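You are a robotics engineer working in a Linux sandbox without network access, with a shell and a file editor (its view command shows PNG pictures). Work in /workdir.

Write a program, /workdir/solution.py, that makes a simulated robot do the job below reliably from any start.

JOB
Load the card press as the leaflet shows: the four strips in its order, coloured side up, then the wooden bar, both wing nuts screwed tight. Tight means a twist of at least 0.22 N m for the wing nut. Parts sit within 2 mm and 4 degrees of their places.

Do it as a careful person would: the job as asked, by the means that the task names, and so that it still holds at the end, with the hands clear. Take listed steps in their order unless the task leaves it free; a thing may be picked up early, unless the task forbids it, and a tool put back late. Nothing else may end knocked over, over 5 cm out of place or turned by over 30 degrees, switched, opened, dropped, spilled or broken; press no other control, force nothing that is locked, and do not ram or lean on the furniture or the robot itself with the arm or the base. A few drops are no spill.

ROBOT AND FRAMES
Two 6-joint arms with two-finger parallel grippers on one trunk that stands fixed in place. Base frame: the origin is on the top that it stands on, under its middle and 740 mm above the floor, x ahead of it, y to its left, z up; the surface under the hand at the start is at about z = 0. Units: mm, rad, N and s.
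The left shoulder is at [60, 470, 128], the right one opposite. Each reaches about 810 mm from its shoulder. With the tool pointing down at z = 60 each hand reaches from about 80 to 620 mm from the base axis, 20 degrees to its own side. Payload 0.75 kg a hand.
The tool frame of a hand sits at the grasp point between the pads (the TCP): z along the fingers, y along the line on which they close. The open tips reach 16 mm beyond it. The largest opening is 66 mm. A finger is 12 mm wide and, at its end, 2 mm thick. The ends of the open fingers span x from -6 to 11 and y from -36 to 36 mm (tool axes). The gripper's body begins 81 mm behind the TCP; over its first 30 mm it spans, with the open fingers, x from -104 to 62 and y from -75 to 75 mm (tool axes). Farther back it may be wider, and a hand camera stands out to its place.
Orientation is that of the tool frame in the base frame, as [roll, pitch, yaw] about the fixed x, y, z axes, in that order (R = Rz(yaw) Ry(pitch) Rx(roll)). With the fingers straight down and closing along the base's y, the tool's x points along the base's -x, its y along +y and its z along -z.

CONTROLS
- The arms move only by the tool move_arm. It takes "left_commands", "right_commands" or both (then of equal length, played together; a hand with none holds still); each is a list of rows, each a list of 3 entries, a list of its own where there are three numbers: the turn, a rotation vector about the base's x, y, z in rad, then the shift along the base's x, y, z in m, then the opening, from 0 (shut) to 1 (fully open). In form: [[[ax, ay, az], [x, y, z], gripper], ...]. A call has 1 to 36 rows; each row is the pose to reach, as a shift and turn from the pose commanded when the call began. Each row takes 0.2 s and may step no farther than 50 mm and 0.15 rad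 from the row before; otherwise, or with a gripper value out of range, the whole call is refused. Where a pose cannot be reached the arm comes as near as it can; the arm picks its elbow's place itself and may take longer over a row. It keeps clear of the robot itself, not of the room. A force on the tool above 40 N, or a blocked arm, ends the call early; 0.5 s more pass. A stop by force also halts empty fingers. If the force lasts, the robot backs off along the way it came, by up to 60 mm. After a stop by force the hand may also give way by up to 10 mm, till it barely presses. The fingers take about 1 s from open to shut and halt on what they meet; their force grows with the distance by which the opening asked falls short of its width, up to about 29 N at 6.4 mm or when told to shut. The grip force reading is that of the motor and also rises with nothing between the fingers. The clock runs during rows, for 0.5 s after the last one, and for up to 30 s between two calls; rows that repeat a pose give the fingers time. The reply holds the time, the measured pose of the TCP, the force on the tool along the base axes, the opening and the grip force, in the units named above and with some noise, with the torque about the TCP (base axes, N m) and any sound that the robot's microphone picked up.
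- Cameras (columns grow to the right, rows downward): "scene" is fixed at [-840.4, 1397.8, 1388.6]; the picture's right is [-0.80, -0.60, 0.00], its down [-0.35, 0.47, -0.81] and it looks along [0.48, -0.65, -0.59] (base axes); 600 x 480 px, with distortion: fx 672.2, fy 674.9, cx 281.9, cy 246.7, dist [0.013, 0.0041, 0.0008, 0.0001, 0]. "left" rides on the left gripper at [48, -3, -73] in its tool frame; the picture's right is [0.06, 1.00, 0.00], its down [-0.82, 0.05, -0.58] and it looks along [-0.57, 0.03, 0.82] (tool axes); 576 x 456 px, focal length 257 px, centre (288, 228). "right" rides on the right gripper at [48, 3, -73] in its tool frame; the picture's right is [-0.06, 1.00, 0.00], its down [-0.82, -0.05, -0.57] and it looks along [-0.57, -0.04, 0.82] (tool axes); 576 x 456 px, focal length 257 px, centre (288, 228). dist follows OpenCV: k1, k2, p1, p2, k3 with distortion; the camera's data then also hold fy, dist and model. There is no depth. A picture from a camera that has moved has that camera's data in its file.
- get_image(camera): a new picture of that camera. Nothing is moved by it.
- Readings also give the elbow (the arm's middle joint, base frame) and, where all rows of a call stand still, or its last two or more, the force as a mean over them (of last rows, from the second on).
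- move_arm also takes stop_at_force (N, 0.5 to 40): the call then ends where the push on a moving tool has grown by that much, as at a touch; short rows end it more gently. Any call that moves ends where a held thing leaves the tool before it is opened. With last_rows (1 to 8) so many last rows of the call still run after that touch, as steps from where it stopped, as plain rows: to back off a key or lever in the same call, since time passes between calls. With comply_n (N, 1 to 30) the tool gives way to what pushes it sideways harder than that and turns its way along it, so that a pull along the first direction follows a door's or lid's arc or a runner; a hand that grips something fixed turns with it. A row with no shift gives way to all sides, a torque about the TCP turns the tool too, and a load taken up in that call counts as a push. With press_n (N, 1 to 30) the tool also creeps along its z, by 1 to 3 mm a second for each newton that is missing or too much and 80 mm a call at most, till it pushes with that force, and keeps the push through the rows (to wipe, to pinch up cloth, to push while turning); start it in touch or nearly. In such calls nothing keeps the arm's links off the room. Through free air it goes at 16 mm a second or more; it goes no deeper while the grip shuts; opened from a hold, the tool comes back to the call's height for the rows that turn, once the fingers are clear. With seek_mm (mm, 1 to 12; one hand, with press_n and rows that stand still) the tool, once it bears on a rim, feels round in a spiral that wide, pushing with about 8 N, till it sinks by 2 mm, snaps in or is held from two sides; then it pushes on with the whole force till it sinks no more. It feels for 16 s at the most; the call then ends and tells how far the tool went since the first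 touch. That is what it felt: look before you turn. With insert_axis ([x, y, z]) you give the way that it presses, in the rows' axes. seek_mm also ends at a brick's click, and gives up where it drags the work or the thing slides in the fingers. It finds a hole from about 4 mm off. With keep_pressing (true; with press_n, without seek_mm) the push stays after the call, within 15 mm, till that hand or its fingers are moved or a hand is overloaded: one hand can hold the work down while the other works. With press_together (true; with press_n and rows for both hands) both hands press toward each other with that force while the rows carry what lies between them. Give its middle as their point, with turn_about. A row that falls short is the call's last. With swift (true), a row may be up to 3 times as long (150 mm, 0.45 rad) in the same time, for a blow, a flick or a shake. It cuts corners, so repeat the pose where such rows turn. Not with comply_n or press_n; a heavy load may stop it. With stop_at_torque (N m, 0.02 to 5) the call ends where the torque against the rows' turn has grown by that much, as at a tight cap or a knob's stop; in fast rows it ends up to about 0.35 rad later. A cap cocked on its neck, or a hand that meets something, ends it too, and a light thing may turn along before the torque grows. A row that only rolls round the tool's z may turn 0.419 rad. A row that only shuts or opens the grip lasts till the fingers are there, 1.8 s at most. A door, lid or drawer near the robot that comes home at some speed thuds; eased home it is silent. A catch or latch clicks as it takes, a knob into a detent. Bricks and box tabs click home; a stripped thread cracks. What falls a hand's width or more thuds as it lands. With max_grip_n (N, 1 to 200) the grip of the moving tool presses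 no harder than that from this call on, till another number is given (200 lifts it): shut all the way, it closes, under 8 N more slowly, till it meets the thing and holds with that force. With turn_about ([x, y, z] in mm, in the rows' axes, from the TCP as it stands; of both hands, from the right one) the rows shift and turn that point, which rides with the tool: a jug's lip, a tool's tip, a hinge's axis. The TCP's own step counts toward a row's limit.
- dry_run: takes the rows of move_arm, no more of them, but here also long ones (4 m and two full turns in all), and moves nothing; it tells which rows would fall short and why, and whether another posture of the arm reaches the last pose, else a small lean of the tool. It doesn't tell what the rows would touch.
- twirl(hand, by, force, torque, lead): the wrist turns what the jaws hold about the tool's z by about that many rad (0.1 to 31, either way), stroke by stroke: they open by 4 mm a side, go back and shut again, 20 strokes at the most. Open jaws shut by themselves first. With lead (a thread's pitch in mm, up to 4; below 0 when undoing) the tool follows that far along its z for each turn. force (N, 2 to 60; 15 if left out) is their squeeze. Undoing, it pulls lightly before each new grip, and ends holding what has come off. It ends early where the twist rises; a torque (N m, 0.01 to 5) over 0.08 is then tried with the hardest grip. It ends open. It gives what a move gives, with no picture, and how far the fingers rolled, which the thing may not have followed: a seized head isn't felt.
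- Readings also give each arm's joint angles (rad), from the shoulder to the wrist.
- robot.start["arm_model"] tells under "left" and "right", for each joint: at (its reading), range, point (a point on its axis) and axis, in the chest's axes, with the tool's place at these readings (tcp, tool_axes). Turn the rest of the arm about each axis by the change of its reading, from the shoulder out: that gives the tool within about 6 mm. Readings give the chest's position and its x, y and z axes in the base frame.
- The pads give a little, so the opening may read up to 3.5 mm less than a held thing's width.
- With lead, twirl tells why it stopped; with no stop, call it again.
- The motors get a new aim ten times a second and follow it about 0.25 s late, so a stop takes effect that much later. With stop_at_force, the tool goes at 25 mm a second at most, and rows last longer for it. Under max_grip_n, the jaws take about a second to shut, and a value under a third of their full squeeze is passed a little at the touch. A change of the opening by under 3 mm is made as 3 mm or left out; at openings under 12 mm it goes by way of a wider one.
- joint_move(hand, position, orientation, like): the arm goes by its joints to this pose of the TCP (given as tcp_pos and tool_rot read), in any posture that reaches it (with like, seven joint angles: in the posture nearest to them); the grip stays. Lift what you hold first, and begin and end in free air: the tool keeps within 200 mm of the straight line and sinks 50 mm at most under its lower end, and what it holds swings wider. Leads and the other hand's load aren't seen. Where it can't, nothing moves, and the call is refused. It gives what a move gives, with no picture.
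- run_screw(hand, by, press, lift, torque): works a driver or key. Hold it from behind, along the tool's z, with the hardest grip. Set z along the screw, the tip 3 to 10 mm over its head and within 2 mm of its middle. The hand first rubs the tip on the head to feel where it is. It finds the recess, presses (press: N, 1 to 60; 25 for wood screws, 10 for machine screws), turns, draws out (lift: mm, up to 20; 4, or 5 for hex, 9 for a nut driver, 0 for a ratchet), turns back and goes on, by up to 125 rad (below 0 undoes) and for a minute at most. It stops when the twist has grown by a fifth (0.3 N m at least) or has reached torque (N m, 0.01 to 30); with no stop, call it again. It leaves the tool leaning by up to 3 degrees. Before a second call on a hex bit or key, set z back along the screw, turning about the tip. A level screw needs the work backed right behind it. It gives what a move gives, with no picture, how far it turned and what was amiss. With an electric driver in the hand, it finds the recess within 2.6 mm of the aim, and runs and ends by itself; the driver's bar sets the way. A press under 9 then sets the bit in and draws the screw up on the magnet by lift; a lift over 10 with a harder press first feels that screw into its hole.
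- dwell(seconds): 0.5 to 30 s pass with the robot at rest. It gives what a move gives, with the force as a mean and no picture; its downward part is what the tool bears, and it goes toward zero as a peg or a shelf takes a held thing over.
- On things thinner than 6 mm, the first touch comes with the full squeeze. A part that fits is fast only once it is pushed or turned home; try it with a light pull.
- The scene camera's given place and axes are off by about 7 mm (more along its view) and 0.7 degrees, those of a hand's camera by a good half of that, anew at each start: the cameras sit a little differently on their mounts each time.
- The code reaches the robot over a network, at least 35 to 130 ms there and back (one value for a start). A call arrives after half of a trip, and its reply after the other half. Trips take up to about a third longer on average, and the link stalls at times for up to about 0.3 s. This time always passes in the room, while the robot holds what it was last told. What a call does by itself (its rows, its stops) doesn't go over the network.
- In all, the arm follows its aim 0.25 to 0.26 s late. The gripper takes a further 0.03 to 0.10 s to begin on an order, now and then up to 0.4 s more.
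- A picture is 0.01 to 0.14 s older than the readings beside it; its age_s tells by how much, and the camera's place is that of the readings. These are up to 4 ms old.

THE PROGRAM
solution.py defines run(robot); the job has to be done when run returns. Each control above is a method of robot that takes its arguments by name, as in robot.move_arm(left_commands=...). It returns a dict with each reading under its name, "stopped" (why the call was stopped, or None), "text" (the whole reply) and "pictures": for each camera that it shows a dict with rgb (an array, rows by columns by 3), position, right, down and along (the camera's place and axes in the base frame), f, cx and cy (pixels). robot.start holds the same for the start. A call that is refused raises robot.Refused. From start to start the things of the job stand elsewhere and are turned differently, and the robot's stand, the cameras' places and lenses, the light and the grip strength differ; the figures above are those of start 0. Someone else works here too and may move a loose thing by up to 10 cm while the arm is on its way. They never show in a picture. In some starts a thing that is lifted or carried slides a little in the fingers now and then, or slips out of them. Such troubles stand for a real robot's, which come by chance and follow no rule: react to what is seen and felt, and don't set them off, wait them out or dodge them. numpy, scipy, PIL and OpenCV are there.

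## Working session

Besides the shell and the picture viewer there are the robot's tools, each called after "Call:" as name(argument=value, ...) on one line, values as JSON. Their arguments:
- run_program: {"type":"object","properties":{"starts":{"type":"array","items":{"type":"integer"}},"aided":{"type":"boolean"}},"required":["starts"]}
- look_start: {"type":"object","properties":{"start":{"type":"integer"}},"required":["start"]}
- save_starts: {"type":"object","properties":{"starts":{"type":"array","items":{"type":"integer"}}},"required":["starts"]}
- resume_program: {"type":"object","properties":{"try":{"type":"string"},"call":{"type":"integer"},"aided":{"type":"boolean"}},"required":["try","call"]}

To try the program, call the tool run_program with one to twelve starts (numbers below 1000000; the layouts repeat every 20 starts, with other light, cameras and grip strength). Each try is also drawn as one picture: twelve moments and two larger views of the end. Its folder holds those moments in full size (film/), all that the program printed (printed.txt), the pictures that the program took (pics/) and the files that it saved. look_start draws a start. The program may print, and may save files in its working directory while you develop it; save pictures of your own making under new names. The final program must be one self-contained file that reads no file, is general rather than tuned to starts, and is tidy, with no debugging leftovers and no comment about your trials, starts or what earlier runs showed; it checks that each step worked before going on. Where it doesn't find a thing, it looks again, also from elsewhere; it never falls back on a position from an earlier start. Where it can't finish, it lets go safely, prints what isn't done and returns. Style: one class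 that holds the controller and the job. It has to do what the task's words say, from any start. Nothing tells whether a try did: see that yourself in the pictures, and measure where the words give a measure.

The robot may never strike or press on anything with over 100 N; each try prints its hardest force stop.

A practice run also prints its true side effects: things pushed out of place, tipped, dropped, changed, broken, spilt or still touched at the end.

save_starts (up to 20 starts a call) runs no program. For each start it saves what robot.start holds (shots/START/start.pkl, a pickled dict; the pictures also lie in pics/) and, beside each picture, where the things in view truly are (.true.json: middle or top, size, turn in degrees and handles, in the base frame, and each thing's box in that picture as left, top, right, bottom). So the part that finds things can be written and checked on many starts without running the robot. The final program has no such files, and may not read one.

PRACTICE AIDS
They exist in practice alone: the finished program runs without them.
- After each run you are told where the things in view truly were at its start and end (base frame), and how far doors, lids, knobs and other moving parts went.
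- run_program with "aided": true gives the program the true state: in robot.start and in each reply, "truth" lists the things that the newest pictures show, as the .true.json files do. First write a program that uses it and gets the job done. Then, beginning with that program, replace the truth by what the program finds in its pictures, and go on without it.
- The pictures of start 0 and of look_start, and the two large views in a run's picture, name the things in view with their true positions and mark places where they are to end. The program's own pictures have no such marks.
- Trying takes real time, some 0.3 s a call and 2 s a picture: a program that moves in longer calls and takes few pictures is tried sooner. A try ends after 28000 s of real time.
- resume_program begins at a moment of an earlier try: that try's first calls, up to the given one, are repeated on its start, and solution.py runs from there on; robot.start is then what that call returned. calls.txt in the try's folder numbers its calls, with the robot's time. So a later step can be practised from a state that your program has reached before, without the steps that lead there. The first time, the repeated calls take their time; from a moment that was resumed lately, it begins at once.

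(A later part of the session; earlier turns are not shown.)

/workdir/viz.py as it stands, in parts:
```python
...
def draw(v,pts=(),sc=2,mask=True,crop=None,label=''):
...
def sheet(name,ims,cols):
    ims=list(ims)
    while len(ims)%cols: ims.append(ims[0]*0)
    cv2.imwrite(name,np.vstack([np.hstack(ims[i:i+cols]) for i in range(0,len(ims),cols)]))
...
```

```bash
cd /workdir; for d in runs/022_*; do echo $d; grep -v "mark\|no fix" $d/dev.txt | cut -c1-200; done; cat > t4.py <<'E'
from viz import *
ims=[]
for d in ('021_start4','021_start8','022_start14'):
    V=pickle.load(open('runs/%s/views.pkl'%d,'rb'))
    ims+=[draw(v,[],1,False) for v in V if v.kind=='leaflet'][:3]
sheet('v/leaf.png',ims,3)
E
python t4.py
```

```text
runs/022_start10
[62] [-0.1  0.1  0. ][ 0.  0. -0.]
[64] TEXT ["right hand out of reach, approached as far as the arm can: row 2 (row 2: the arm would meet the robot's body; short by 23.0 mm and 0.0 rad)"]
[66] TEXT ["right hand out of reach, approached as far as the arm can: row 10 (row 10: the arm would meet the robot's body; short by 2.0 mm and 0.14 rad)"]
[67] right 0.6631255 [ -83.2 -362.6    8.2] yaw 105 tilt 89 roll -17 span -165 truth [(array([ -83., -363.,    8.]), -166.0, 90, [-6.0, 21.0])]
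[74] left 0.74332094 [-157.7  127.    16.4] yaw -93 tilt 88 roll -1 span -3 truth [(array([-158.,  127.,   16.]), -2.0, 90, [8.0, 24.0])]
runs/022_start11
runs/022_start13
[62] [-0.2  0.1  0. ][0.  0.  0.1]
[67] right 0.738505 [-144.  -345.5   16.1] yaw -28 tilt 91 roll 0 span 62 truth [(array([-144., -346.,   16.]), 62.0, 90, [8.0, 24.0])]
[73] right 0.7129946 [-159.1 -174.8   16.4] yaw 61 tilt 88 roll -1 span 151 truth [(array([-159., -175.,   16.]), 151.0, 90, [8.0, 24.0])]
runs/022_start14
[62] [-0.1  0.1  0. ][ 0.  0. -0.]
[67] right 0.7664038 [-106.  -374.8    8. ] yaw 49 tilt 92 roll 0 span 138 truth [(array([-106., -375.,    8.]), 139.0, 90, [0.0, 16.0])]
[73] right 0.75820297 [-159.5 -156.8   16. ] yaw 32 tilt 91 roll -1 span 122 truth [(array([-159., -157.,   16.]), 122.0, 90, [8.0, 24.0])]
runs/022_start15
[64] [-0.   0.1  0. ][ 0.  0. -0.]
[69] right 0.10279374 [-152.9 -279.9   15.9] yaw 68 tilt 93 roll -18 span 159 truth []
[75] right 0.78987885 [-95.6  -2.6  16.1] yaw -168 tilt 89 roll -18 span -79 truth [(array([-96.,  -3.,  16.]), -79.0, 90, [2.0, 29.0])]
runs/022_start16
[66] [-0.3 -0.4  0. ][0. 0. 0.]
[70] TEXT ["right hand out of reach, approached as far as the arm can: row 12 (row 12: the arm would meet the robot's body; short by 0.0 mm and 0.105 rad)"]
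[71] right 0.68192494 [-166.2 -310.5   15.9] yaw -91 tilt 95 roll 1 span -1 truth [(array([-166., -311.,   16.]), 0.0, 90, [8.0, 24.0])]
[77] right 0.7170286 [-128.6 -196.4   16.2] yaw -134 tilt 89 roll -1 span -44 truth [(array([-129., -197.,   16.]), -44.0, 90, [8.0, 24.0])]
runs/022_start17
runs/022_start18
[62] [-0.1  0.   0. ][ 0.  0. -0.]
[67] right 0.73544604 [-102.6 -311.6   16.6] yaw 97 tilt 87 roll 2 span -173 truth [(array([-102., -311.,   16.]), -173.0, 90, [8.0, 24.0])]
[73] right 0.7537203 [-104.3   -3.3   16.4] yaw -49 tilt 88 roll -1 span 41 truth [(array([-104.,   -3.,   16.]), 41.0, 90, [8.0, 24.0])]
runs/022_start19
[62] [-0.1  0.1  0. ][ 0.  0. -0.]
[66] TEXT ["right hand out of reach, approached as far as the arm can: row 11 (row 11: the arm would meet the robot's body; short by 0.0 mm and 0.157 rad)"]
[67] right 0.7566505 [-147.3 -330.6   16.4] yaw 170 tilt 88 roll 1 span -100 truth [(array([-147., -331.,   16.]), -100.0, 90, [8.0, 24.0])]
[73] right 0.7175901 [-98.5   6.2  16.2] yaw 79 tilt 89 roll 1 span 169 truth [(array([-99.,   6.,  16.]), 169.0, 90, [8.0, 24.0])]
```

View /workdir/v/leaf.png

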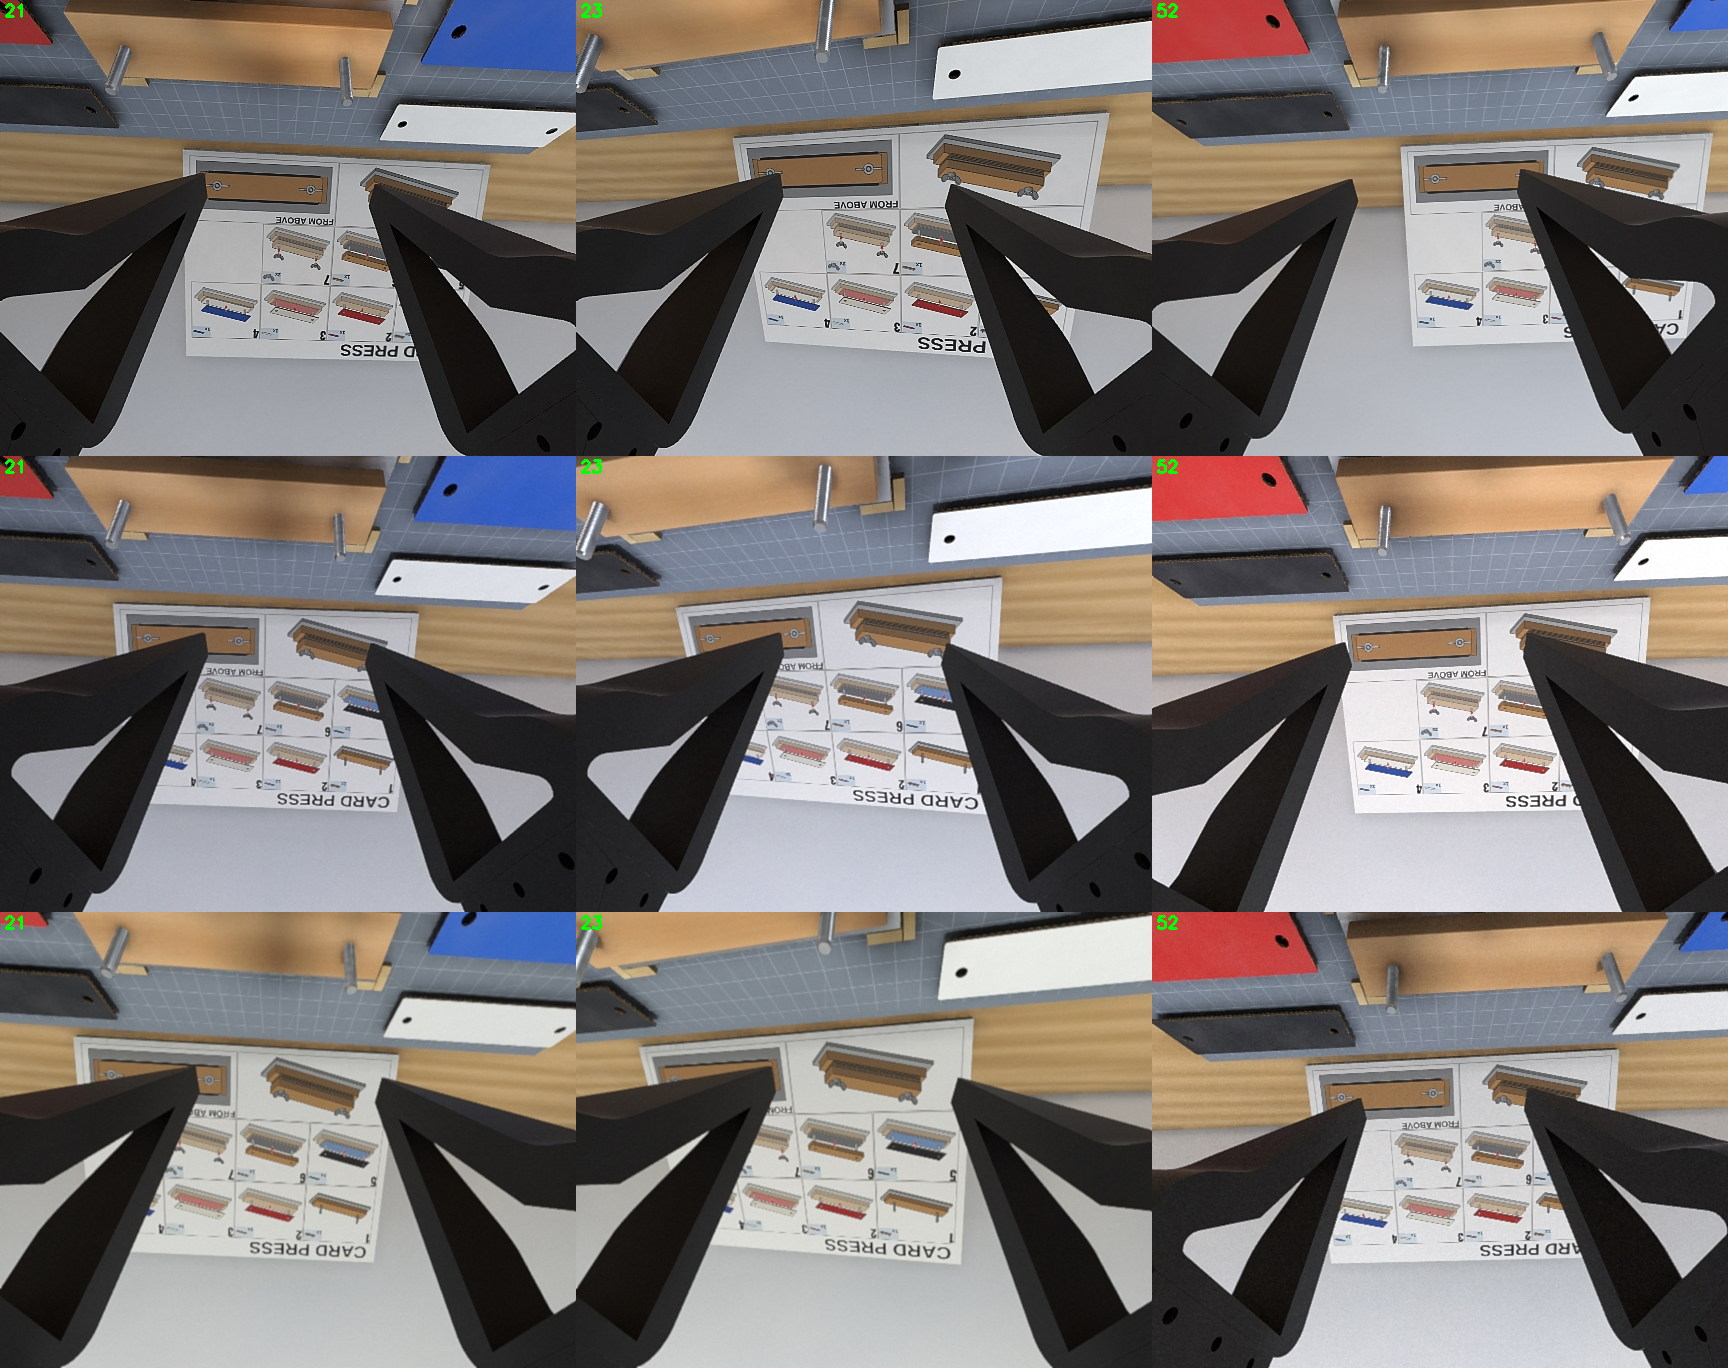

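```bash
cd /workdir; ls; cat build.sh; wc -l src/*.py; cat src/a_math.py src/l_const.py
```

```text
__pycache__
build.sh
dev.py
fake.py
fit0.pkl
g0.py
g1.py
g2.py
g3.py
g4.py
g5.py
g6.py
g7.py
job.py
k0.py
k1.py
k2.py
k3.py
mkviews.py
mont.py
mont2.py
mont3.py
old
pics
plot.py
runs
shots
solution.py
src
start0
t0.py
t1.py
t2.py
t3.py
t4.py
tab.py
v
viz.py
vv.py
#!/bin/sh
cd /workdir; cat src/[a-z]_*.py > job.py
  198 src/a_math.py
  134 src/b_grid.py
   23 src/c_press.py
   74 src/d_edges.py
  106 src/e_slab.py
  122 src/f_nut.py
   20 src/l_const.py
  239 src/m_ctrl.py
  136 src/n_slab.py
   57 src/o_nut.py
 1109 total
"""Loads the card press: four strips in the leaflet's order, the bar, two wing nuts.

All work is done in the press's frame (origin under its middle, y along it, z up from the
table). Each arm calibrates itself on the printed grid of the board. Units: mm, rad, N, s.
"""
from types import SimpleNamespace

import cv2
import numpy as np
from scipy import ndimage
from scipy.spatial.transform import Rotation

X, Y, Z = np.eye(3)
JOINTS = [0, 1, 3, 4, 5, 6]

BOARD_TOP = 8.0
BOARD_X, BOARD_Y = (-170.0, 130.0), (-350.0, 350.0)
GRID = 20.0
BLOCK_TOP = 36.0
STUD_Y, STUD_TOP, STUD_RADIUS = 80.0, 77.0, 4.0
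STRIP = np.array([50.0, 190.0, 3.0])
BAR = np.array([42.0, 200.0, 18.0])
HOLE_RADIUS = 4.5
BLOCK = np.array([46.0, 216.0, 20.0])
BOSS_RADIUS, BOSS_HEIGHT = 8.0, 9.0
WING = [(7.8, 1.8), (16, 5.2), (20.3, 13.5), (20, 15), (18.3, 19), (16, 19.8), (12.2, 18.3), (7, 9)]
NUT_MIDDLE = np.array([0, 0, 10.0])
# Ways in which a nut comes to rest: the bore's tilt and the roll about it, in degrees.
NUT_ATTITUDES = [(0, 0), (90, 0), (90, 20), (90, -20), (106, 25), (106, -25), (122, 0), (136, 0)]
FINGER_TIP = 16.0
FINGER = np.array([[6, 0, 16], [-6, 0, 16], [6, 2, 16], [-22, 6, -58], [22, 34, -50], [-22, 60, -58]], float)
FULL_OPENING = 66.0
# Points on the outside of the gripper: its fingers, rail, camera, motor and the wrist.
HAND = np.array([(x, side * y, z) for side in (-1, 1) for x, y, z in (
    (0, 12, -10), (0, 25, -45), (12, 75, -81), (-12, 75, -81), (12, 45, -81), (-12, 45, -81), (0, 75, -105),
    (62, 22, -75), (62, 22, -105), (-55, 30, -90), (-104, 30, -100), (-104, 0, -100), (-100, 30, -150),
    (-50, 35, -150), (40, 30, -150), (0, 40, -200))], float)
# What stands in the gripper's way. Boxes round the press and the strips' rests, as middle and
# half size; posts round the trunk and the arms' feet, as x, y, radius and height in the base frame.
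BOXES = np.array([[(0, 0, 0), (50, 125, 18)], [(0, 0, 0), (25, 108, 87)],
                  [(30, 240, 0), (70, 95, 18)], [(30, -240, 0), (70, 95, 18)]], float)
POSTS = np.array([(0, 0, 50, 60), (0, 0, 35, 120), (-25, 0, 35, 400), (60, 470, 68, 300), (60, -470, 68, 300),
                  (60, 470, 112, 12), (60, -470, 112, 12)], float)


# ---------------------------------------------------------------- frames

def turn(vector):
    return cv2.Rodrigues(np.asarray(vector, float))[0]


def frame(rotation=np.eye(3), place=(0, 0, 0)):
    pose = np.eye(4)
    pose[:3, :3], pose[:3, 3] = rotation, place
    return pose


def squared(matrix):
    """The rotation nearest to a rounded matrix."""
    left, _, right = np.linalg.svd(matrix)
    return left @ right


def inverse(pose):
    return frame(pose[:3, :3].T, -pose[:3, :3].T @ pose[:3, 3])


def carry(pose, points):
    return np.asarray(points, float) @ pose[:3, :3].T + pose[:3, 3]


def offset(start, end):
    """Turn and shift from one pose to another, along the outer axes."""
    spin = Rotation.from_matrix(end[:3, :3] @ start[:3, :3].T).as_rotvec()
    return np.r_[spin, end[:3, 3] - start[:3, 3]]


def nudged(pose, step):
    return frame(turn(step[:3]) @ pose[:3, :3], pose[:3, 3] + step[3:])


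def shifted(pose, shift):
    return frame(pose[:3, :3], pose[:3, 3] + shift)


def downward(place, yaw, lean=0.0):
    """Fingers down, the camera on the side opposite to yaw; lean tips the hand off that side."""
    return frame(turn(yaw * Z) @ np.diag([-1.0, 1, -1]) @ turn(lean * Y), place)


def spread(angle, length):
    return np.diag([np.radians(angle) ** 2] * 3 + [length ** 2] * 3)


def unit(vectors):
    return vectors / np.maximum(np.linalg.norm(vectors, axis=-1, keepdims=True), 1e-12)


def wrapped(angle):
    return (angle + np.pi) % (2 * np.pi) - np.pi


# ---------------------------------------------------------------- arm kinematics

def chain(arm, joints):
    """The tool's pose as the robot reads it, with each joint's axis and a point on it."""
    link, axes, points = np.eye(4), [], []
    for axis, point, angle in zip(arm.axes, arm.points, joints - arm.zero):
        axes.append(link[:3, :3] @ axis)
        points.append(carry(link, point))
        rotation = turn(axis * angle)
        link = link @ frame(rotation, point - rotation @ point)
    return link @ arm.tool, np.array(axes), np.array(points)


def jacobian(place, axes, points):
    return np.r_[axes.T, np.cross(axes, place - points).T]


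def solve_joints(arm, pose, joints):
    """Joint angles near the given ones for a read pose, and the distance that is left."""
    scale = np.array([200.0] * 3 + [1.0] * 3)
    for _ in range(40):
        tool, axes, points = chain(arm, joints)
        miss = offset(tool, pose) * scale
        if np.abs(miss).max() < 0.01:
            break
        slope = jacobian(tool[:3, 3], axes, points) * scale[:, None]
        step = np.linalg.solve(slope.T @ slope + 25 * np.eye(6), slope.T @ miss)
        joints = joints + step / max(1.0, np.abs(step).max() / 0.5)
    return joints, np.linalg.norm(miss)


def read_joints(arm, reply):
    """Joint angles from the rounded readings, refined by the tool's pose."""
    joints = np.array(reply[arm.name + "_joint angles"])[JOINTS]
    pose = frame(Rotation.from_euler("xyz", reply[arm.name + "_tool_rot"]).as_matrix(),
                 reply[arm.name + "_tcp_pos"])
    tool, axes, points = chain(arm, joints)
    scale = np.array([1500.0] * 3 + [10.0] * 3)
    slope = jacobian(tool[:3, 3], axes, points) * scale[:, None]
    return joints + np.linalg.solve(slope.T @ slope + 1500.0 ** 2 * np.eye(6),
                                    slope.T @ (offset(tool, pose) * scale))


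def footing(arm):
    """From the arm's read frame to the press's. arm.errors holds, three numbers each, the
    foot's turn and shift, then six joint offsets, then the camera's turn and shift."""
    rotation = turn(arm.errors[:3])
    return frame(rotation, arm.points[0] - rotation @ arm.points[0] + arm.errors[3:6])


def true_tool(arm, joints):
    return footing(arm) @ chain(arm, joints + arm.errors[6:12])[0]


def true_mount(arm):
    return nudged(arm.mount, arm.errors[12:])


def true_camera(arm, joints):
    """The camera's pose in the press's frame, and how it depends on the arm's errors."""
    foot = footing(arm)
    tool, axes, points = chain(arm, joints + arm.errors[6:12])
    tool = foot @ tool
    camera = tool @ true_mount(arm)
    place = camera[:3, 3]
    slope = np.zeros((6, 18))
    slope[:, :3] = jacobian(place, np.eye(3), carry(foot, arm.points[0]))
    slope[3:, 3:6] = np.eye(3)
    slope[:, 6:12] = jacobian(place, axes @ foot[:3, :3].T, carry(foot, points))
    slope[:3, 12:15] = slope[3:, 15:] = tool[:3, :3]
    return camera, slope


def calibrate(arm):
    """Fits the arm's errors to all the camera poses that were measured on the grid."""
    prior = np.diag(1 / np.r_[0.004, 0.004, 0.03, 100, 100, 2, [0.03] * 6, [0.008] * 3, [3] * 3] ** 2)
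    for _ in range(3):
        normal, pull = prior.copy(), prior @ (arm.guess - arm.errors)
        for joints, seen, weight in arm.fixes:
            camera, slope = true_camera(arm, joints)
            miss = offset(camera, seen)
            weight = weight / (1 + miss @ weight @ miss / 30)
            normal += slope.T @ weight @ slope
            pull += slope.T @ weight @ miss
        arm.errors = arm.errors + np.linalg.solve(normal, pull)
    arm.doubt = np.linalg.inv(normal)


def weight_sag(arm, joints):
    """How far the joints come to rest off their aims, on average."""
    tool, axes, points = chain(arm, joints)
    levers = np.array([(points[2] - points[1]) / 300, (points[4] - points[2]) / 300, tool[:3, 2]])
    upper, fore, hand = (axes @ np.cross(Z, levers).T).T
    return np.array([0, 20 * upper[1] + 3 * fore[1] + 10 * hand[1], -13 * fore[2], 15 * hand[3],
                     9 * hand[4] + 27, 0]) / 1000


DITHER = np.array([9, 20, -16, 5, 6, 10]) / 1000
TRAVEL = 130.0
GRIP_ASIDE = 40.0
BOSS_GRIP = 0.5
TIPPING = np.radians(54)
THREADING_OFFSETS = [(0, 0, 0), (0, 0, 0), (0, 0.8, 0), (0, -0.8, 0), (0, 0, 0.8), (0, 0, -0.8),
                     (0.008, 0, 0), (-0.008, 0, 0)]
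# Places to look from, for the left arm and mirrored for the right: x, y, z, yaw, lean.
SURVEY = [(-40, 110, 160, -0.4, 0.1), (-20, 100, 150, -1.1, 0.0), (0, 110, 140, -1.7, -0.2),
          (-30, 260, 140, -2.1, 0.4), (-70, 200, 140, 1.4, 0.2)]
OVERVIEWS = [(-130, 60, 220, 0.0, 0.3), (-70, 250, 230, 0.0, 0.4), (30, 230, 190, -1.57, 0.25)]
NUT_VIEWS = [(10, 70, 190, -3.0, 0.1), (10, 250, 190, -3.0, 0.1), (-90, 190, 170, -3.0, 0.25),
             (-100, 230, 170, 1.57, 0.2)]
LEAFLET_VIEWS = [(-50, 40, 190, 0.0, -0.6), (-10, 110, 170, -0.2, -0.7)]


class Trouble(Exception):
    """A step did not work."""
```

```bash
cd /workdir; cat src/m_ctrl.py
```

```text
class CardPressJob:
    """The controller of both arms, and the job."""

    def __init__(self, robot):
        self.robot = robot
        self.left, self.right = self.arms = [self.make_arm("left", 1), self.make_arm("right", -1)]
        self.press = np.eye(4)
        self.stack_top = BLOCK_TOP

    def make_arm(self, name, side):
        start = self.robot.start
        model, picture = start["arm_model"][name], start["pictures"][name]
        chest = frame(squared(np.array(start["chest axes"]).T), np.round(start["chest position"]))
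        arm = SimpleNamespace(
            name=name, side=side, zero=np.array(model["at"])[JOINTS],
            limits=np.array(model["range"])[JOINTS],
            axes=unit(np.array(model["axis"])[JOINTS]) @ chest[:3, :3].T,
            points=carry(chest, np.array(model["point"])[JOINTS]),
            tool=chest @ frame(squared(np.array(model["tool_axes"]).T), model["tcp"]),
            errors=np.zeros(18), guess=np.zeros(18), fixes=[], doubt=None,
            opening=start[name + "_opening"], grip=1.0, trim=np.zeros(6), parked=False, overviews=[])
        arm.joints = read_joints(arm, start)
        arm.mount = inverse(chain(arm, arm.joints)[0]) @ self.read_camera(picture)
        arm.aim = arm.joints - weight_sag(arm, arm.joints)
        return arm

    # ------------------------------------------------------------ moving

    def act(self, control, **arguments):
        reply = getattr(self.robot, control)(**arguments)
        for arm in self.arms:
            arm.joints, arm.opening = read_joints(arm, reply), reply[arm.name + "_opening"]
            arm.force = np.array(reply[arm.name + "_wrist_force"])
            arm.torque = np.array(reply[arm.name + "_ft_torque"])
        return reply

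    def pose(self, arm):
        return true_tool(arm, arm.joints)

    def sag(self, arm, joints):
        return weight_sag(arm, joints) + arm.trim

    def posture(self, arm, pose, near=None):
        """The joint readings at which the tool truly has this pose, or None if out of reach."""
        read = inverse(footing(arm)) @ pose
        if near is None:
            reach = read[:3, 3] - 200 * read[:3, 2] - arm.points[0]
            bearing, yaw = np.arctan2(reach[1], reach[0]), np.arctan2(-read[0, 1], read[1, 1])
            near = np.array([-arm.side * bearing, 0.2, 1.5, 0, 1.4, arm.side * wrapped(yaw - bearing)])
        joints, miss = solve_joints(arm, read, near + arm.errors[6:12])
        joints = joints - arm.errors[6:12]
        free = (joints > arm.limits[:, 0] + 0.06) & (joints < arm.limits[:, 1] - 0.06)
        return joints if miss < 0.5 and free.all() and joints[2] > 0.5 and joints[4] > 0.25 else None

    def play(self, arm, aims, grips=None, **options):
        """Sends a list of joint aims as rows. Returns why it was stopped, or None."""
        grips = [arm.grip] * len(aims) if grips is None else grips
        arm.parked = False
        for first in range(0, len(aims), 36):
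            start, part = chain(arm, arm.aim)[0], slice(first, first + 36)
            steps = [offset(start, chain(arm, aim)[0]) for aim in aims[part]]
            rows = [[step[:3].tolist(), (step[3:] / 1000).tolist(), float(grip)]
                    for step, grip in zip(steps, grips[part])]
            reply = self.act("move_arm", **{arm.name + "_commands": rows}, **options)
            arm.aim, arm.grip = aims[part][-1], grips[part][-1]
            if reply["stopped"] or "out of reach" in reply["text"]:
                arm.aim = arm.joints - self.sag(arm, arm.joints)
                return reply["stopped"] or "out of reach"
        return None

    def between(self, arm, start, end, stride):
        """Joint aims from one to another, no farther apart than a row may step."""
        count = 1
        while True:
            aims = [start + (end - start) * k / count for k in range(count + 1)]
            tools = [chain(arm, aim)[0] for aim in aims]
            steps = np.array([offset(a, b) for a, b in zip(tools, tools[1:])])
            excess = max(np.linalg.norm(steps[:, :3], axis=1).max() / 0.14,
                         np.linalg.norm(steps[:, 3:], axis=1).max() / stride)
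            if excess <= 1:
                return aims[1:]
            count = int(np.ceil(count * excess))

    def reach(self, arm, pose, near=None):
        joints = self.posture(arm, pose, near)
        if joints is None:
            raise Trouble(f"the {arm.name} hand cannot reach {pose[:3, 3].round()}")
        return joints - self.sag(arm, joints)

    def go(self, arm, pose, stride=40.0):
        """Goes by the joints to a pose, through free air, and eases in."""
        aims = self.between(arm, arm.aim, self.reach(arm, pose), stride)
        before = aims[-2] if len(aims) > 1 else arm.aim
        return self.play(arm, aims[:-1] + [0.25 * before + 0.75 * aims[-1], aims[-1], aims[-1]])

    def line(self, arm, pose, stride):
        """Joint aims that take the tool straight to a pose."""
        start = true_tool(arm, arm.aim + self.sag(arm, arm.aim))
        way = offset(start, pose)
        count = int(max(np.linalg.norm(way[3:]) / stride, np.linalg.norm(way[:3]) / 0.12)) + 1
        return [self.reach(arm, nudged(start, way * k / count), arm.aim) for k in range(1, count + 1)]

    def glide(self, arm, pose, stride=15.0, **options):
        aims = self.line(arm, pose, stride)
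        return self.play(arm, aims + aims[-1:], **options)

    def shaken(self, aims, strength=1.0, fade=8):
        """The aims with a dither that breaks the joints' friction and dies away at the end."""
        aims = list(aims) + [aims[-1]] * fade
        sizes = np.minimum(1, np.arange(len(aims))[::-1] / max(fade, 1)) * strength
        return [aim + DITHER * size * (-1) ** k for k, (aim, size) in enumerate(zip(aims, sizes))]

    def settle(self, arm, pose, within=1.0, tries=4):
        """Brings the tool close to a nearby pose in free air. Returns the miss."""
        for done in range(tries):
            self.play(arm, self.shaken(self.line(arm, pose, 10.0), 1.6, 12))
            arm.trim = arm.trim + (arm.joints - arm.aim - self.sag(arm, arm.joints)) * 0.9 / (1 + done / 2)
            miss = offset(self.pose(arm), pose)
            if np.linalg.norm(miss[3:]) < within:
                break
        return miss

    def set_grip(self, arm, opening, force=None):
        options = {} if force is None else {"max_grip_n": force}
        grip = float(np.clip(opening / FULL_OPENING, 0, 1))
        self.play(arm, [arm.aim] * 3, [grip] * 3, **options)

    # ------------------------------------------------------------ looking

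    @staticmethod
    def read_camera(picture):
        axes = np.array([picture["right"], picture["down"], picture["along"]]).T
        return frame(squared(axes), picture["position"])

    def snap(self, arm):
        """A picture from the hand, posed as the arm's calibration has it."""
        picture = self.robot.get_image(camera=arm.name)["pictures"][arm.name]
        joints = solve_joints(arm, self.read_camera(picture) @ inverse(arm.mount), arm.joints)[0]
        return SimpleNamespace(
            rgb=np.ascontiguousarray(picture["rgb"], np.uint8), focal=picture["f"], joints=joints,
            centre=np.array([picture["cx"], picture["cy"]]) - 0.5, pose=true_camera(arm, joints)[0],
            opening=arm.opening)

    def look(self, arm):
        """A picture from the hand; the grid in it improves the arm's calibration."""
        view = self.snap(arm)
        pixels, directions = grid_marks(view)
        slope = true_camera(arm, view.joints)[1]
        doubt = slope @ arm.doubt @ slope.T + spread(0.1, 0.3)
        if len(pixels) > 200:
            start = view.pose
            if np.trace(doubt[:3, :3]) > np.radians(0.7) ** 2:
                start, doubt = rough_on_grid(view, pixels, directions), spread(0.7, 1.5)
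            self.take_fix(arm, view, pixels, directions, start, doubt)
        view.tones = np.log(cv2.GaussianBlur(view.rgb.astype(np.float32), (0, 0), 0.6) + 40)
        return self.pose_view(arm, view)

    @staticmethod
    def pose_view(arm, view):
        view.pose, view.tool = true_camera(arm, view.joints)[0], true_tool(arm, view.joints)
        view.fingers = finger_mask(view)
        return view

    def take_fix(self, arm, view, pixels, directions, start, doubt):
        pose = fit_on_grid(view, pixels, directions, start, doubt)[0]
        pose, told, agrees = fit_on_grid(view, pixels, directions, pose, spread(0.5, 1.5))
        if agrees:
            weight = np.linalg.inv(np.linalg.inv(told + 1e-6 * np.eye(6)) + spread(0.03, 0.12))
            arm.fixes.append((view.joints, pose, weight))
            calibrate(arm)
        return agrees

    def find_press(self, arm):
        """Ties the arm's frame to the press, looking from one place after another."""
        for x, y, z in ((290, 110, 220), (220, 60, 250), (350, 40, 240), (300, 200, 260), (260, -30, 250)):
            self.go(arm, downward([x, arm.side * y, z], 0))
            view = self.snap(arm)
            pixels, directions = grid_marks(view)
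            if len(pixels) < 200:
                continue
            view.pose = rough_on_grid(view, pixels, directions)
            cell = press_cell(view)
            if cell is None:
                continue
            arm.errors[3:6] = arm.guess[3:6] = -cell
            if self.take_fix(arm, view, pixels, directions, shifted(view.pose, -cell), spread(0.7, 1.5)):
                return
            arm.errors[:] = arm.guess[:] = 0
        raise Trouble("the press was not found")

    def park(self, arm):
        if not arm.parked:
            self.rise(arm, TRAVEL)
            self.go(arm, footing(arm) @ downward(arm.points[0] * [1, 1, 0] + [220, 0, 230], 0))
            arm.parked = True

    def rise(self, arm, height):
        """Takes the tool straight up to a height, or as far as the arm reaches."""
        pose = self.pose(arm)
        for lift in np.arange(height - pose[2, 3], 5, -10):
            if self.posture(arm, shifted(pose, lift * Z), arm.joints) is not None:
                self.glide(arm, shifted(pose, lift * Z), 25.0)
                return

    def take_turn(self, arm):
        """Clears the other arm out of the way."""
        self.park(self.left if arm is self.right else self.right)

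    def overview(self, arm, spots):
        """Pictures from each of these places that the arm reaches."""
        for x, y, z, yaw, lean in spots:
            for closer in (0, 30, 60):
                pose = downward([x, arm.side * (y + closer), z - closer / 2], arm.side * yaw, lean)
                if self.posture(arm, pose) is not None:
                    self.go(arm, pose)
                    yield self.look(arm)
                    break

    def survey(self, arm):
        """Looks at the arm's half of the table from varied postures, which calibrates it."""
        self.take_turn(arm)
        self.find_press(arm)
        views = list(self.overview(arm, SURVEY + OVERVIEWS))
        if len(arm.fixes) < 5:
            raise Trouble(f"the {arm.name} arm could not be calibrated")
        for view in views:
            self.pose_view(arm, view)
        arm.overviews = views[-len(OVERVIEWS):]
        return views[:3]

    def measure_press(self, views):
        flat = np.diag([1e-8, 1e-8, 1e-4, 1, 1, 0.01])
        block = frame(place=(BLOCK_TOP - BLOCK[2] / 2) * Z)
        pose, in_sight, met = fit_outline(views, slab_outline(BLOCK, False), block, flat, (4, 3, 2, 2))
        if met.sum() < 0.6 * in_sight.sum():
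            raise Trouble("the press could not be measured")
        self.press = frame(turn(offset(block, pose)[2] * Z), pose[:3, 3] * [1, 1, 0])
```

```bash
cd /workdir; cat src/n_slab.py src/o_nut.py
```

```text
    # ------------------------------------------------------------ strips and bar

    def locate_slab(self, part):
        """Finds a loose part anew, from one place after another."""
        arms = sorted(self.arms, key=lambda arm: 0 if part.pose is None else -arm.side * part.pose[1, 3])
        for arm in arms:
            self.take_turn(arm)
            self.rise(arm, TRAVEL)
            for view in self.overview(arm, OVERVIEWS[::-1] + SURVEY):
                pose = spot_slab([view], part)
                if pose is not None:
                    return pose
        raise Trouble(f"{part.name} was not found")

    def seat(self, arm, part, bottom):
        """The part's pose on the studs at a height, its -y end on the arm's side."""
        return self.press @ frame(turn(np.pi * (arm.side > 0) * Z), (bottom + part.size[2] / 2) * Z)

    def plan_slab_grip(self, part):
        """An arm, the part's pose with the held end as its -y end, and the tool's pose on it."""
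        flipped = part.pose @ frame(turn(np.pi * Z))
        depth = min(part.size[2] + 2.0, 12.0)
        plans = []
        for arm in self.arms:
            for pose in (part.pose, flipped):
                spot = carry(pose, [0, -GRIP_ASIDE, part.size[2] / 2 - depth])
                ground = BOARD_TOP if on_board(spot, 30) else 0.0
                raised = max(0.0, ground + 1.0 - spot[2])
                for lean in (-0.1, -0.2, -0.3, -0.4, -0.5):
                    hold = downward([0, -GRIP_ASIDE, part.size[2] / 2 - depth + raised], np.pi / 2, lean)
                    hold = hold @ frame(place=-FINGER_TIP * Z)
                    postures = [self.posture(arm, tool) for tool in (
                        pose @ hold, shifted(pose @ hold, 80 * Z), self.seat(arm, part, STUD_TOP + 20) @ hold)]
                    if all(joints is not None for joints in postures):
                        cost = (sum(10 * max(0, 0.95 - joints[2]) for joints in postures) - 3 * lean
                                + 0.3 * abs(postures[0][5]) - arm.side * pose[1, 3] / 100)
                        plans.append((cost, arm, pose, hold))
        if not plans:
            raise Trouble(f"{part.name} is out of reach")
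        return min(plans, key=lambda plan: plan[0])[1:]

    def pick_slab(self, part):
        """Grips a part by its long edges, near one hole, and lifts it."""
        arm, pose, hold = self.plan_slab_grip(part)
        self.take_turn(arm)
        self.rise(arm, TRAVEL)
        if arm.opening < FULL_OPENING - 2:
            self.set_grip(arm, FULL_OPENING)
        self.go(arm, shifted(pose @ hold, 80 * Z))
        views = [self.look(arm)]
        pose, share = fit_slab(views, part, pose, spread(3, 5))
        if share < 0.65:
            part.pose = spot_slab(views, part)
            raise Trouble(f"{part.name} is not where it was seen")
        self.settle(arm, shifted(pose @ hold, 25 * Z), 2.0, 2)
        views.append(self.look(arm))
        part.pose, share = fit_slab(views, part, pose, spread(2, 3))
        if share < 0.65:
            raise Trouble(f"{part.name} has moved")
        self.settle(arm, part.pose @ hold, 1.3, 3)
        self.set_grip(arm, 0, part.squeeze)
        grip = inverse(self.pose(arm)) @ part.pose
        if abs(arm.opening - part.size[0]) > 4.5:
            self.let_go(arm)
            raise Trouble(f"{part.name} was missed")
        self.rise(arm, STUD_TOP + 35)
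        return arm, grip

    def let_go(self, arm):
        self.set_grip(arm, min(arm.opening + 12, FULL_OPENING), 200)
        self.rise(arm, TRAVEL)

    def held_slab(self, arm, part, grip, open_holes=True):
        """The part's pose in the tool's frame as the camera sees it now."""
        view = self.look(arm)
        if abs(arm.opening - part.size[0]) < 4.5:
            for pivot, slide in ((0, 0), (0.08, 0), (-0.08, 0), (0, 6), (0, -6), (0.18, 0), (-0.18, 0),
                                 (0.3, 0), (-0.3, 0)):
                tips = frame(place=(FINGER_TIP - 3) * Z)
                guess = view.tool @ tips @ frame(turn(pivot * Y), slide * X) @ inverse(tips) @ grip
                pose, share = fit_slab([view], part, guess, spread(3, 3), open_holes)
                if share > 0.7:
                    part.pose = pose
                    return inverse(view.tool) @ pose
        raise Trouble(f"{part.name} slipped out of the fingers")

    def on_studs(self, part, below):
        """Whether both holes are round their studs, with the underside lower than a height."""
        holes = carry(inverse(self.press) @ part.pose,
                      [[0, -STUD_Y, -part.size[2] / 2], [0, STUD_Y, -part.size[2] / 2]])
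        misses = np.hypot(holes[:, 0], np.abs(holes[:, 1]) - STUD_Y)
        return misses.max() < 2.5 and holes[:, 2].max() < below

    def thread_slab(self, arm, part, grip):
        """Lowers a held part over both studs and lets go of it just above the stack."""
        def holding(bottom, aside=(0, 0, 0)):
            spin, x, y = aside
            return self.seat(arm, part, bottom) @ frame(turn(spin * Z), [x, y, 0]) @ inverse(grip)

        grip = self.held_slab(arm, part, grip)
        self.go(arm, holding(STUD_TOP + 18), 25.0)
        for aside in THREADING_OFFSETS:
            grip = self.held_slab(arm, part, grip)
            self.settle(arm, holding(STUD_TOP + 4, aside), 0.8, 3)
            self.play(arm, self.shaken(self.line(arm, holding(STUD_TOP - 10, aside), 0.7), fade=4))
            grip = self.held_slab(arm, part, grip)
            if self.on_studs(part, STUD_TOP - 4):
                break
            self.glide(arm, shifted(self.pose(arm), (STUD_TOP + 22 - part.pose[2, 3]) * Z), 5.0)
        else:
            raise Trouble(f"{part.name} would not go over the studs")
        for _ in range(3):
            self.play(arm, self.shaken(self.line(arm, holding(self.stack_top + 2.5), 2.0), fade=6))
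            grip = self.held_slab(arm, part, grip)
            if self.on_studs(part, self.stack_top + 7):
                break
        self.set_grip(arm, part.size[0] + 12, 200)

    def check_slab(self, arm, part):
        """Whether the part lies on the stack."""
        expected = self.seat(arm, part, self.stack_top)
        self.glide(arm, shifted(self.pose(arm), 35 * Z))
        part.pose, share = fit_slab([self.look(arm)], part, expected, spread(1, 2), False)
        return share > 0.6 and self.on_studs(part, self.stack_top + 2.5)

    def load_slab(self, part):
        arm, grip = self.pick_slab(part)
        self.thread_slab(arm, part, grip)
        if not self.check_slab(arm, part):
            raise Trouble(f"{part.name} does not lie on the stack")
        self.stack_top += part.size[2]

    def first_sight(self, part):
        pose = spot_slab(self.left.overviews + self.right.overviews, part)
        return self.locate_slab(part) if pose is None else pose

    # ------------------------------------------------------------ wing nuts

    def headroom(self, points):
        """How far points stay from the press, the strips' rests, the trunk and the arms' feet."""
        from_boxes = np.abs(points[:, None] - BOXES[:, 0]) - BOXES[:, 1]
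        base = carry(inverse(footing(self.left)), points)[:, None]
        from_posts = np.stack([np.linalg.norm(base[..., :2] - POSTS[:, :2], axis=2) - POSTS[:, 2],
                               base[..., 2] - POSTS[:, 3]], 2)
        return min(np.linalg.norm(np.maximum(gaps, 0), axis=2).min() for gaps in (from_boxes, from_posts))

    def awkwardness(self, arm, poses):
        """A cost of going to all these poses; infinite where one is out of reach."""
        cost = 0.0
        for pose in poses:
            joints = self.posture(arm, pose)
            if joints is None:
                return np.inf
            cost += (8 * max(0, 0.95 - joints[2]) + 4 * max(0, 0.7 - joints[4]) + 0.1 * joints[5] ** 2
                     + max(0, 28 - self.headroom(carry(pose, HAND))) ** 2 / 60)
        return cost

    def bearing(self, arm, spot):
        way = spot - carry(footing(arm), arm.points[0])
        return np.arctan2(way[1], way[0])

    def inspect_nut(self, arm, spot):
        """The score and pose of a nut near a spot, from two near pictures."""
        self.take_turn(arm)
        self.rise(arm, TRAVEL)
        views, place = [], np.r_[spot[:2], 62]
        for lean, aside in ((0.4, -0.5), (-0.1, 0.5)):
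            poses = [downward(place, self.bearing(arm, spot) + aside + swing, lean + back)
                     for back in (0, -0.3) for swing in (0, -0.8, 0.8, -1.6, 1.6)]
            pose = min(poses, key=lambda pose: self.awkwardness(arm, [pose]) + 0.1 * np.abs(
                offset(poses[0], pose)).sum())
            if not views:
                self.go(arm, shifted(pose, (TRAVEL - 62) * Z))
            self.go(arm, pose)
            views.append(self.look(arm))
        return fit_nut(views, spot)

    def boss_grips(self, nut):
        """The two tool poses that take a lying nut by the faces of its boss, from above."""
        up = np.sign(nut[2, 1]) * nut[:3, 1]
        tips = carry(nut, BOSS_HEIGHT / 2 * Z) + BOSS_GRIP * up
        return [frame(np.c_[np.cross(side * nut[:3, 2], -up), side * nut[:3, 2], -up], tips + FINGER_TIP * up)
                for side in (1, -1)]

    def standing_pose(self, spot, heading, side):
        """The tool's pose when the held nut's base meets the board with its far edge, at a spot."""
        ahead = np.array([np.cos(heading), np.sin(heading), 0])
        along = ahead * np.sin(TIPPING) - Z * np.cos(TIPPING)
        bore = ahead * np.cos(TIPPING) + Z * np.sin(TIPPING)
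        edge = np.r_[spot[:2], BOARD_TOP] + BOSS_RADIUS * ahead
        place = edge + BOSS_HEIGHT / 2 * bore - (BOSS_RADIUS + BOSS_GRIP + FINGER_TIP) * along
        return frame(np.c_[np.cross(side * bore, along), side * bore, along], place)
```

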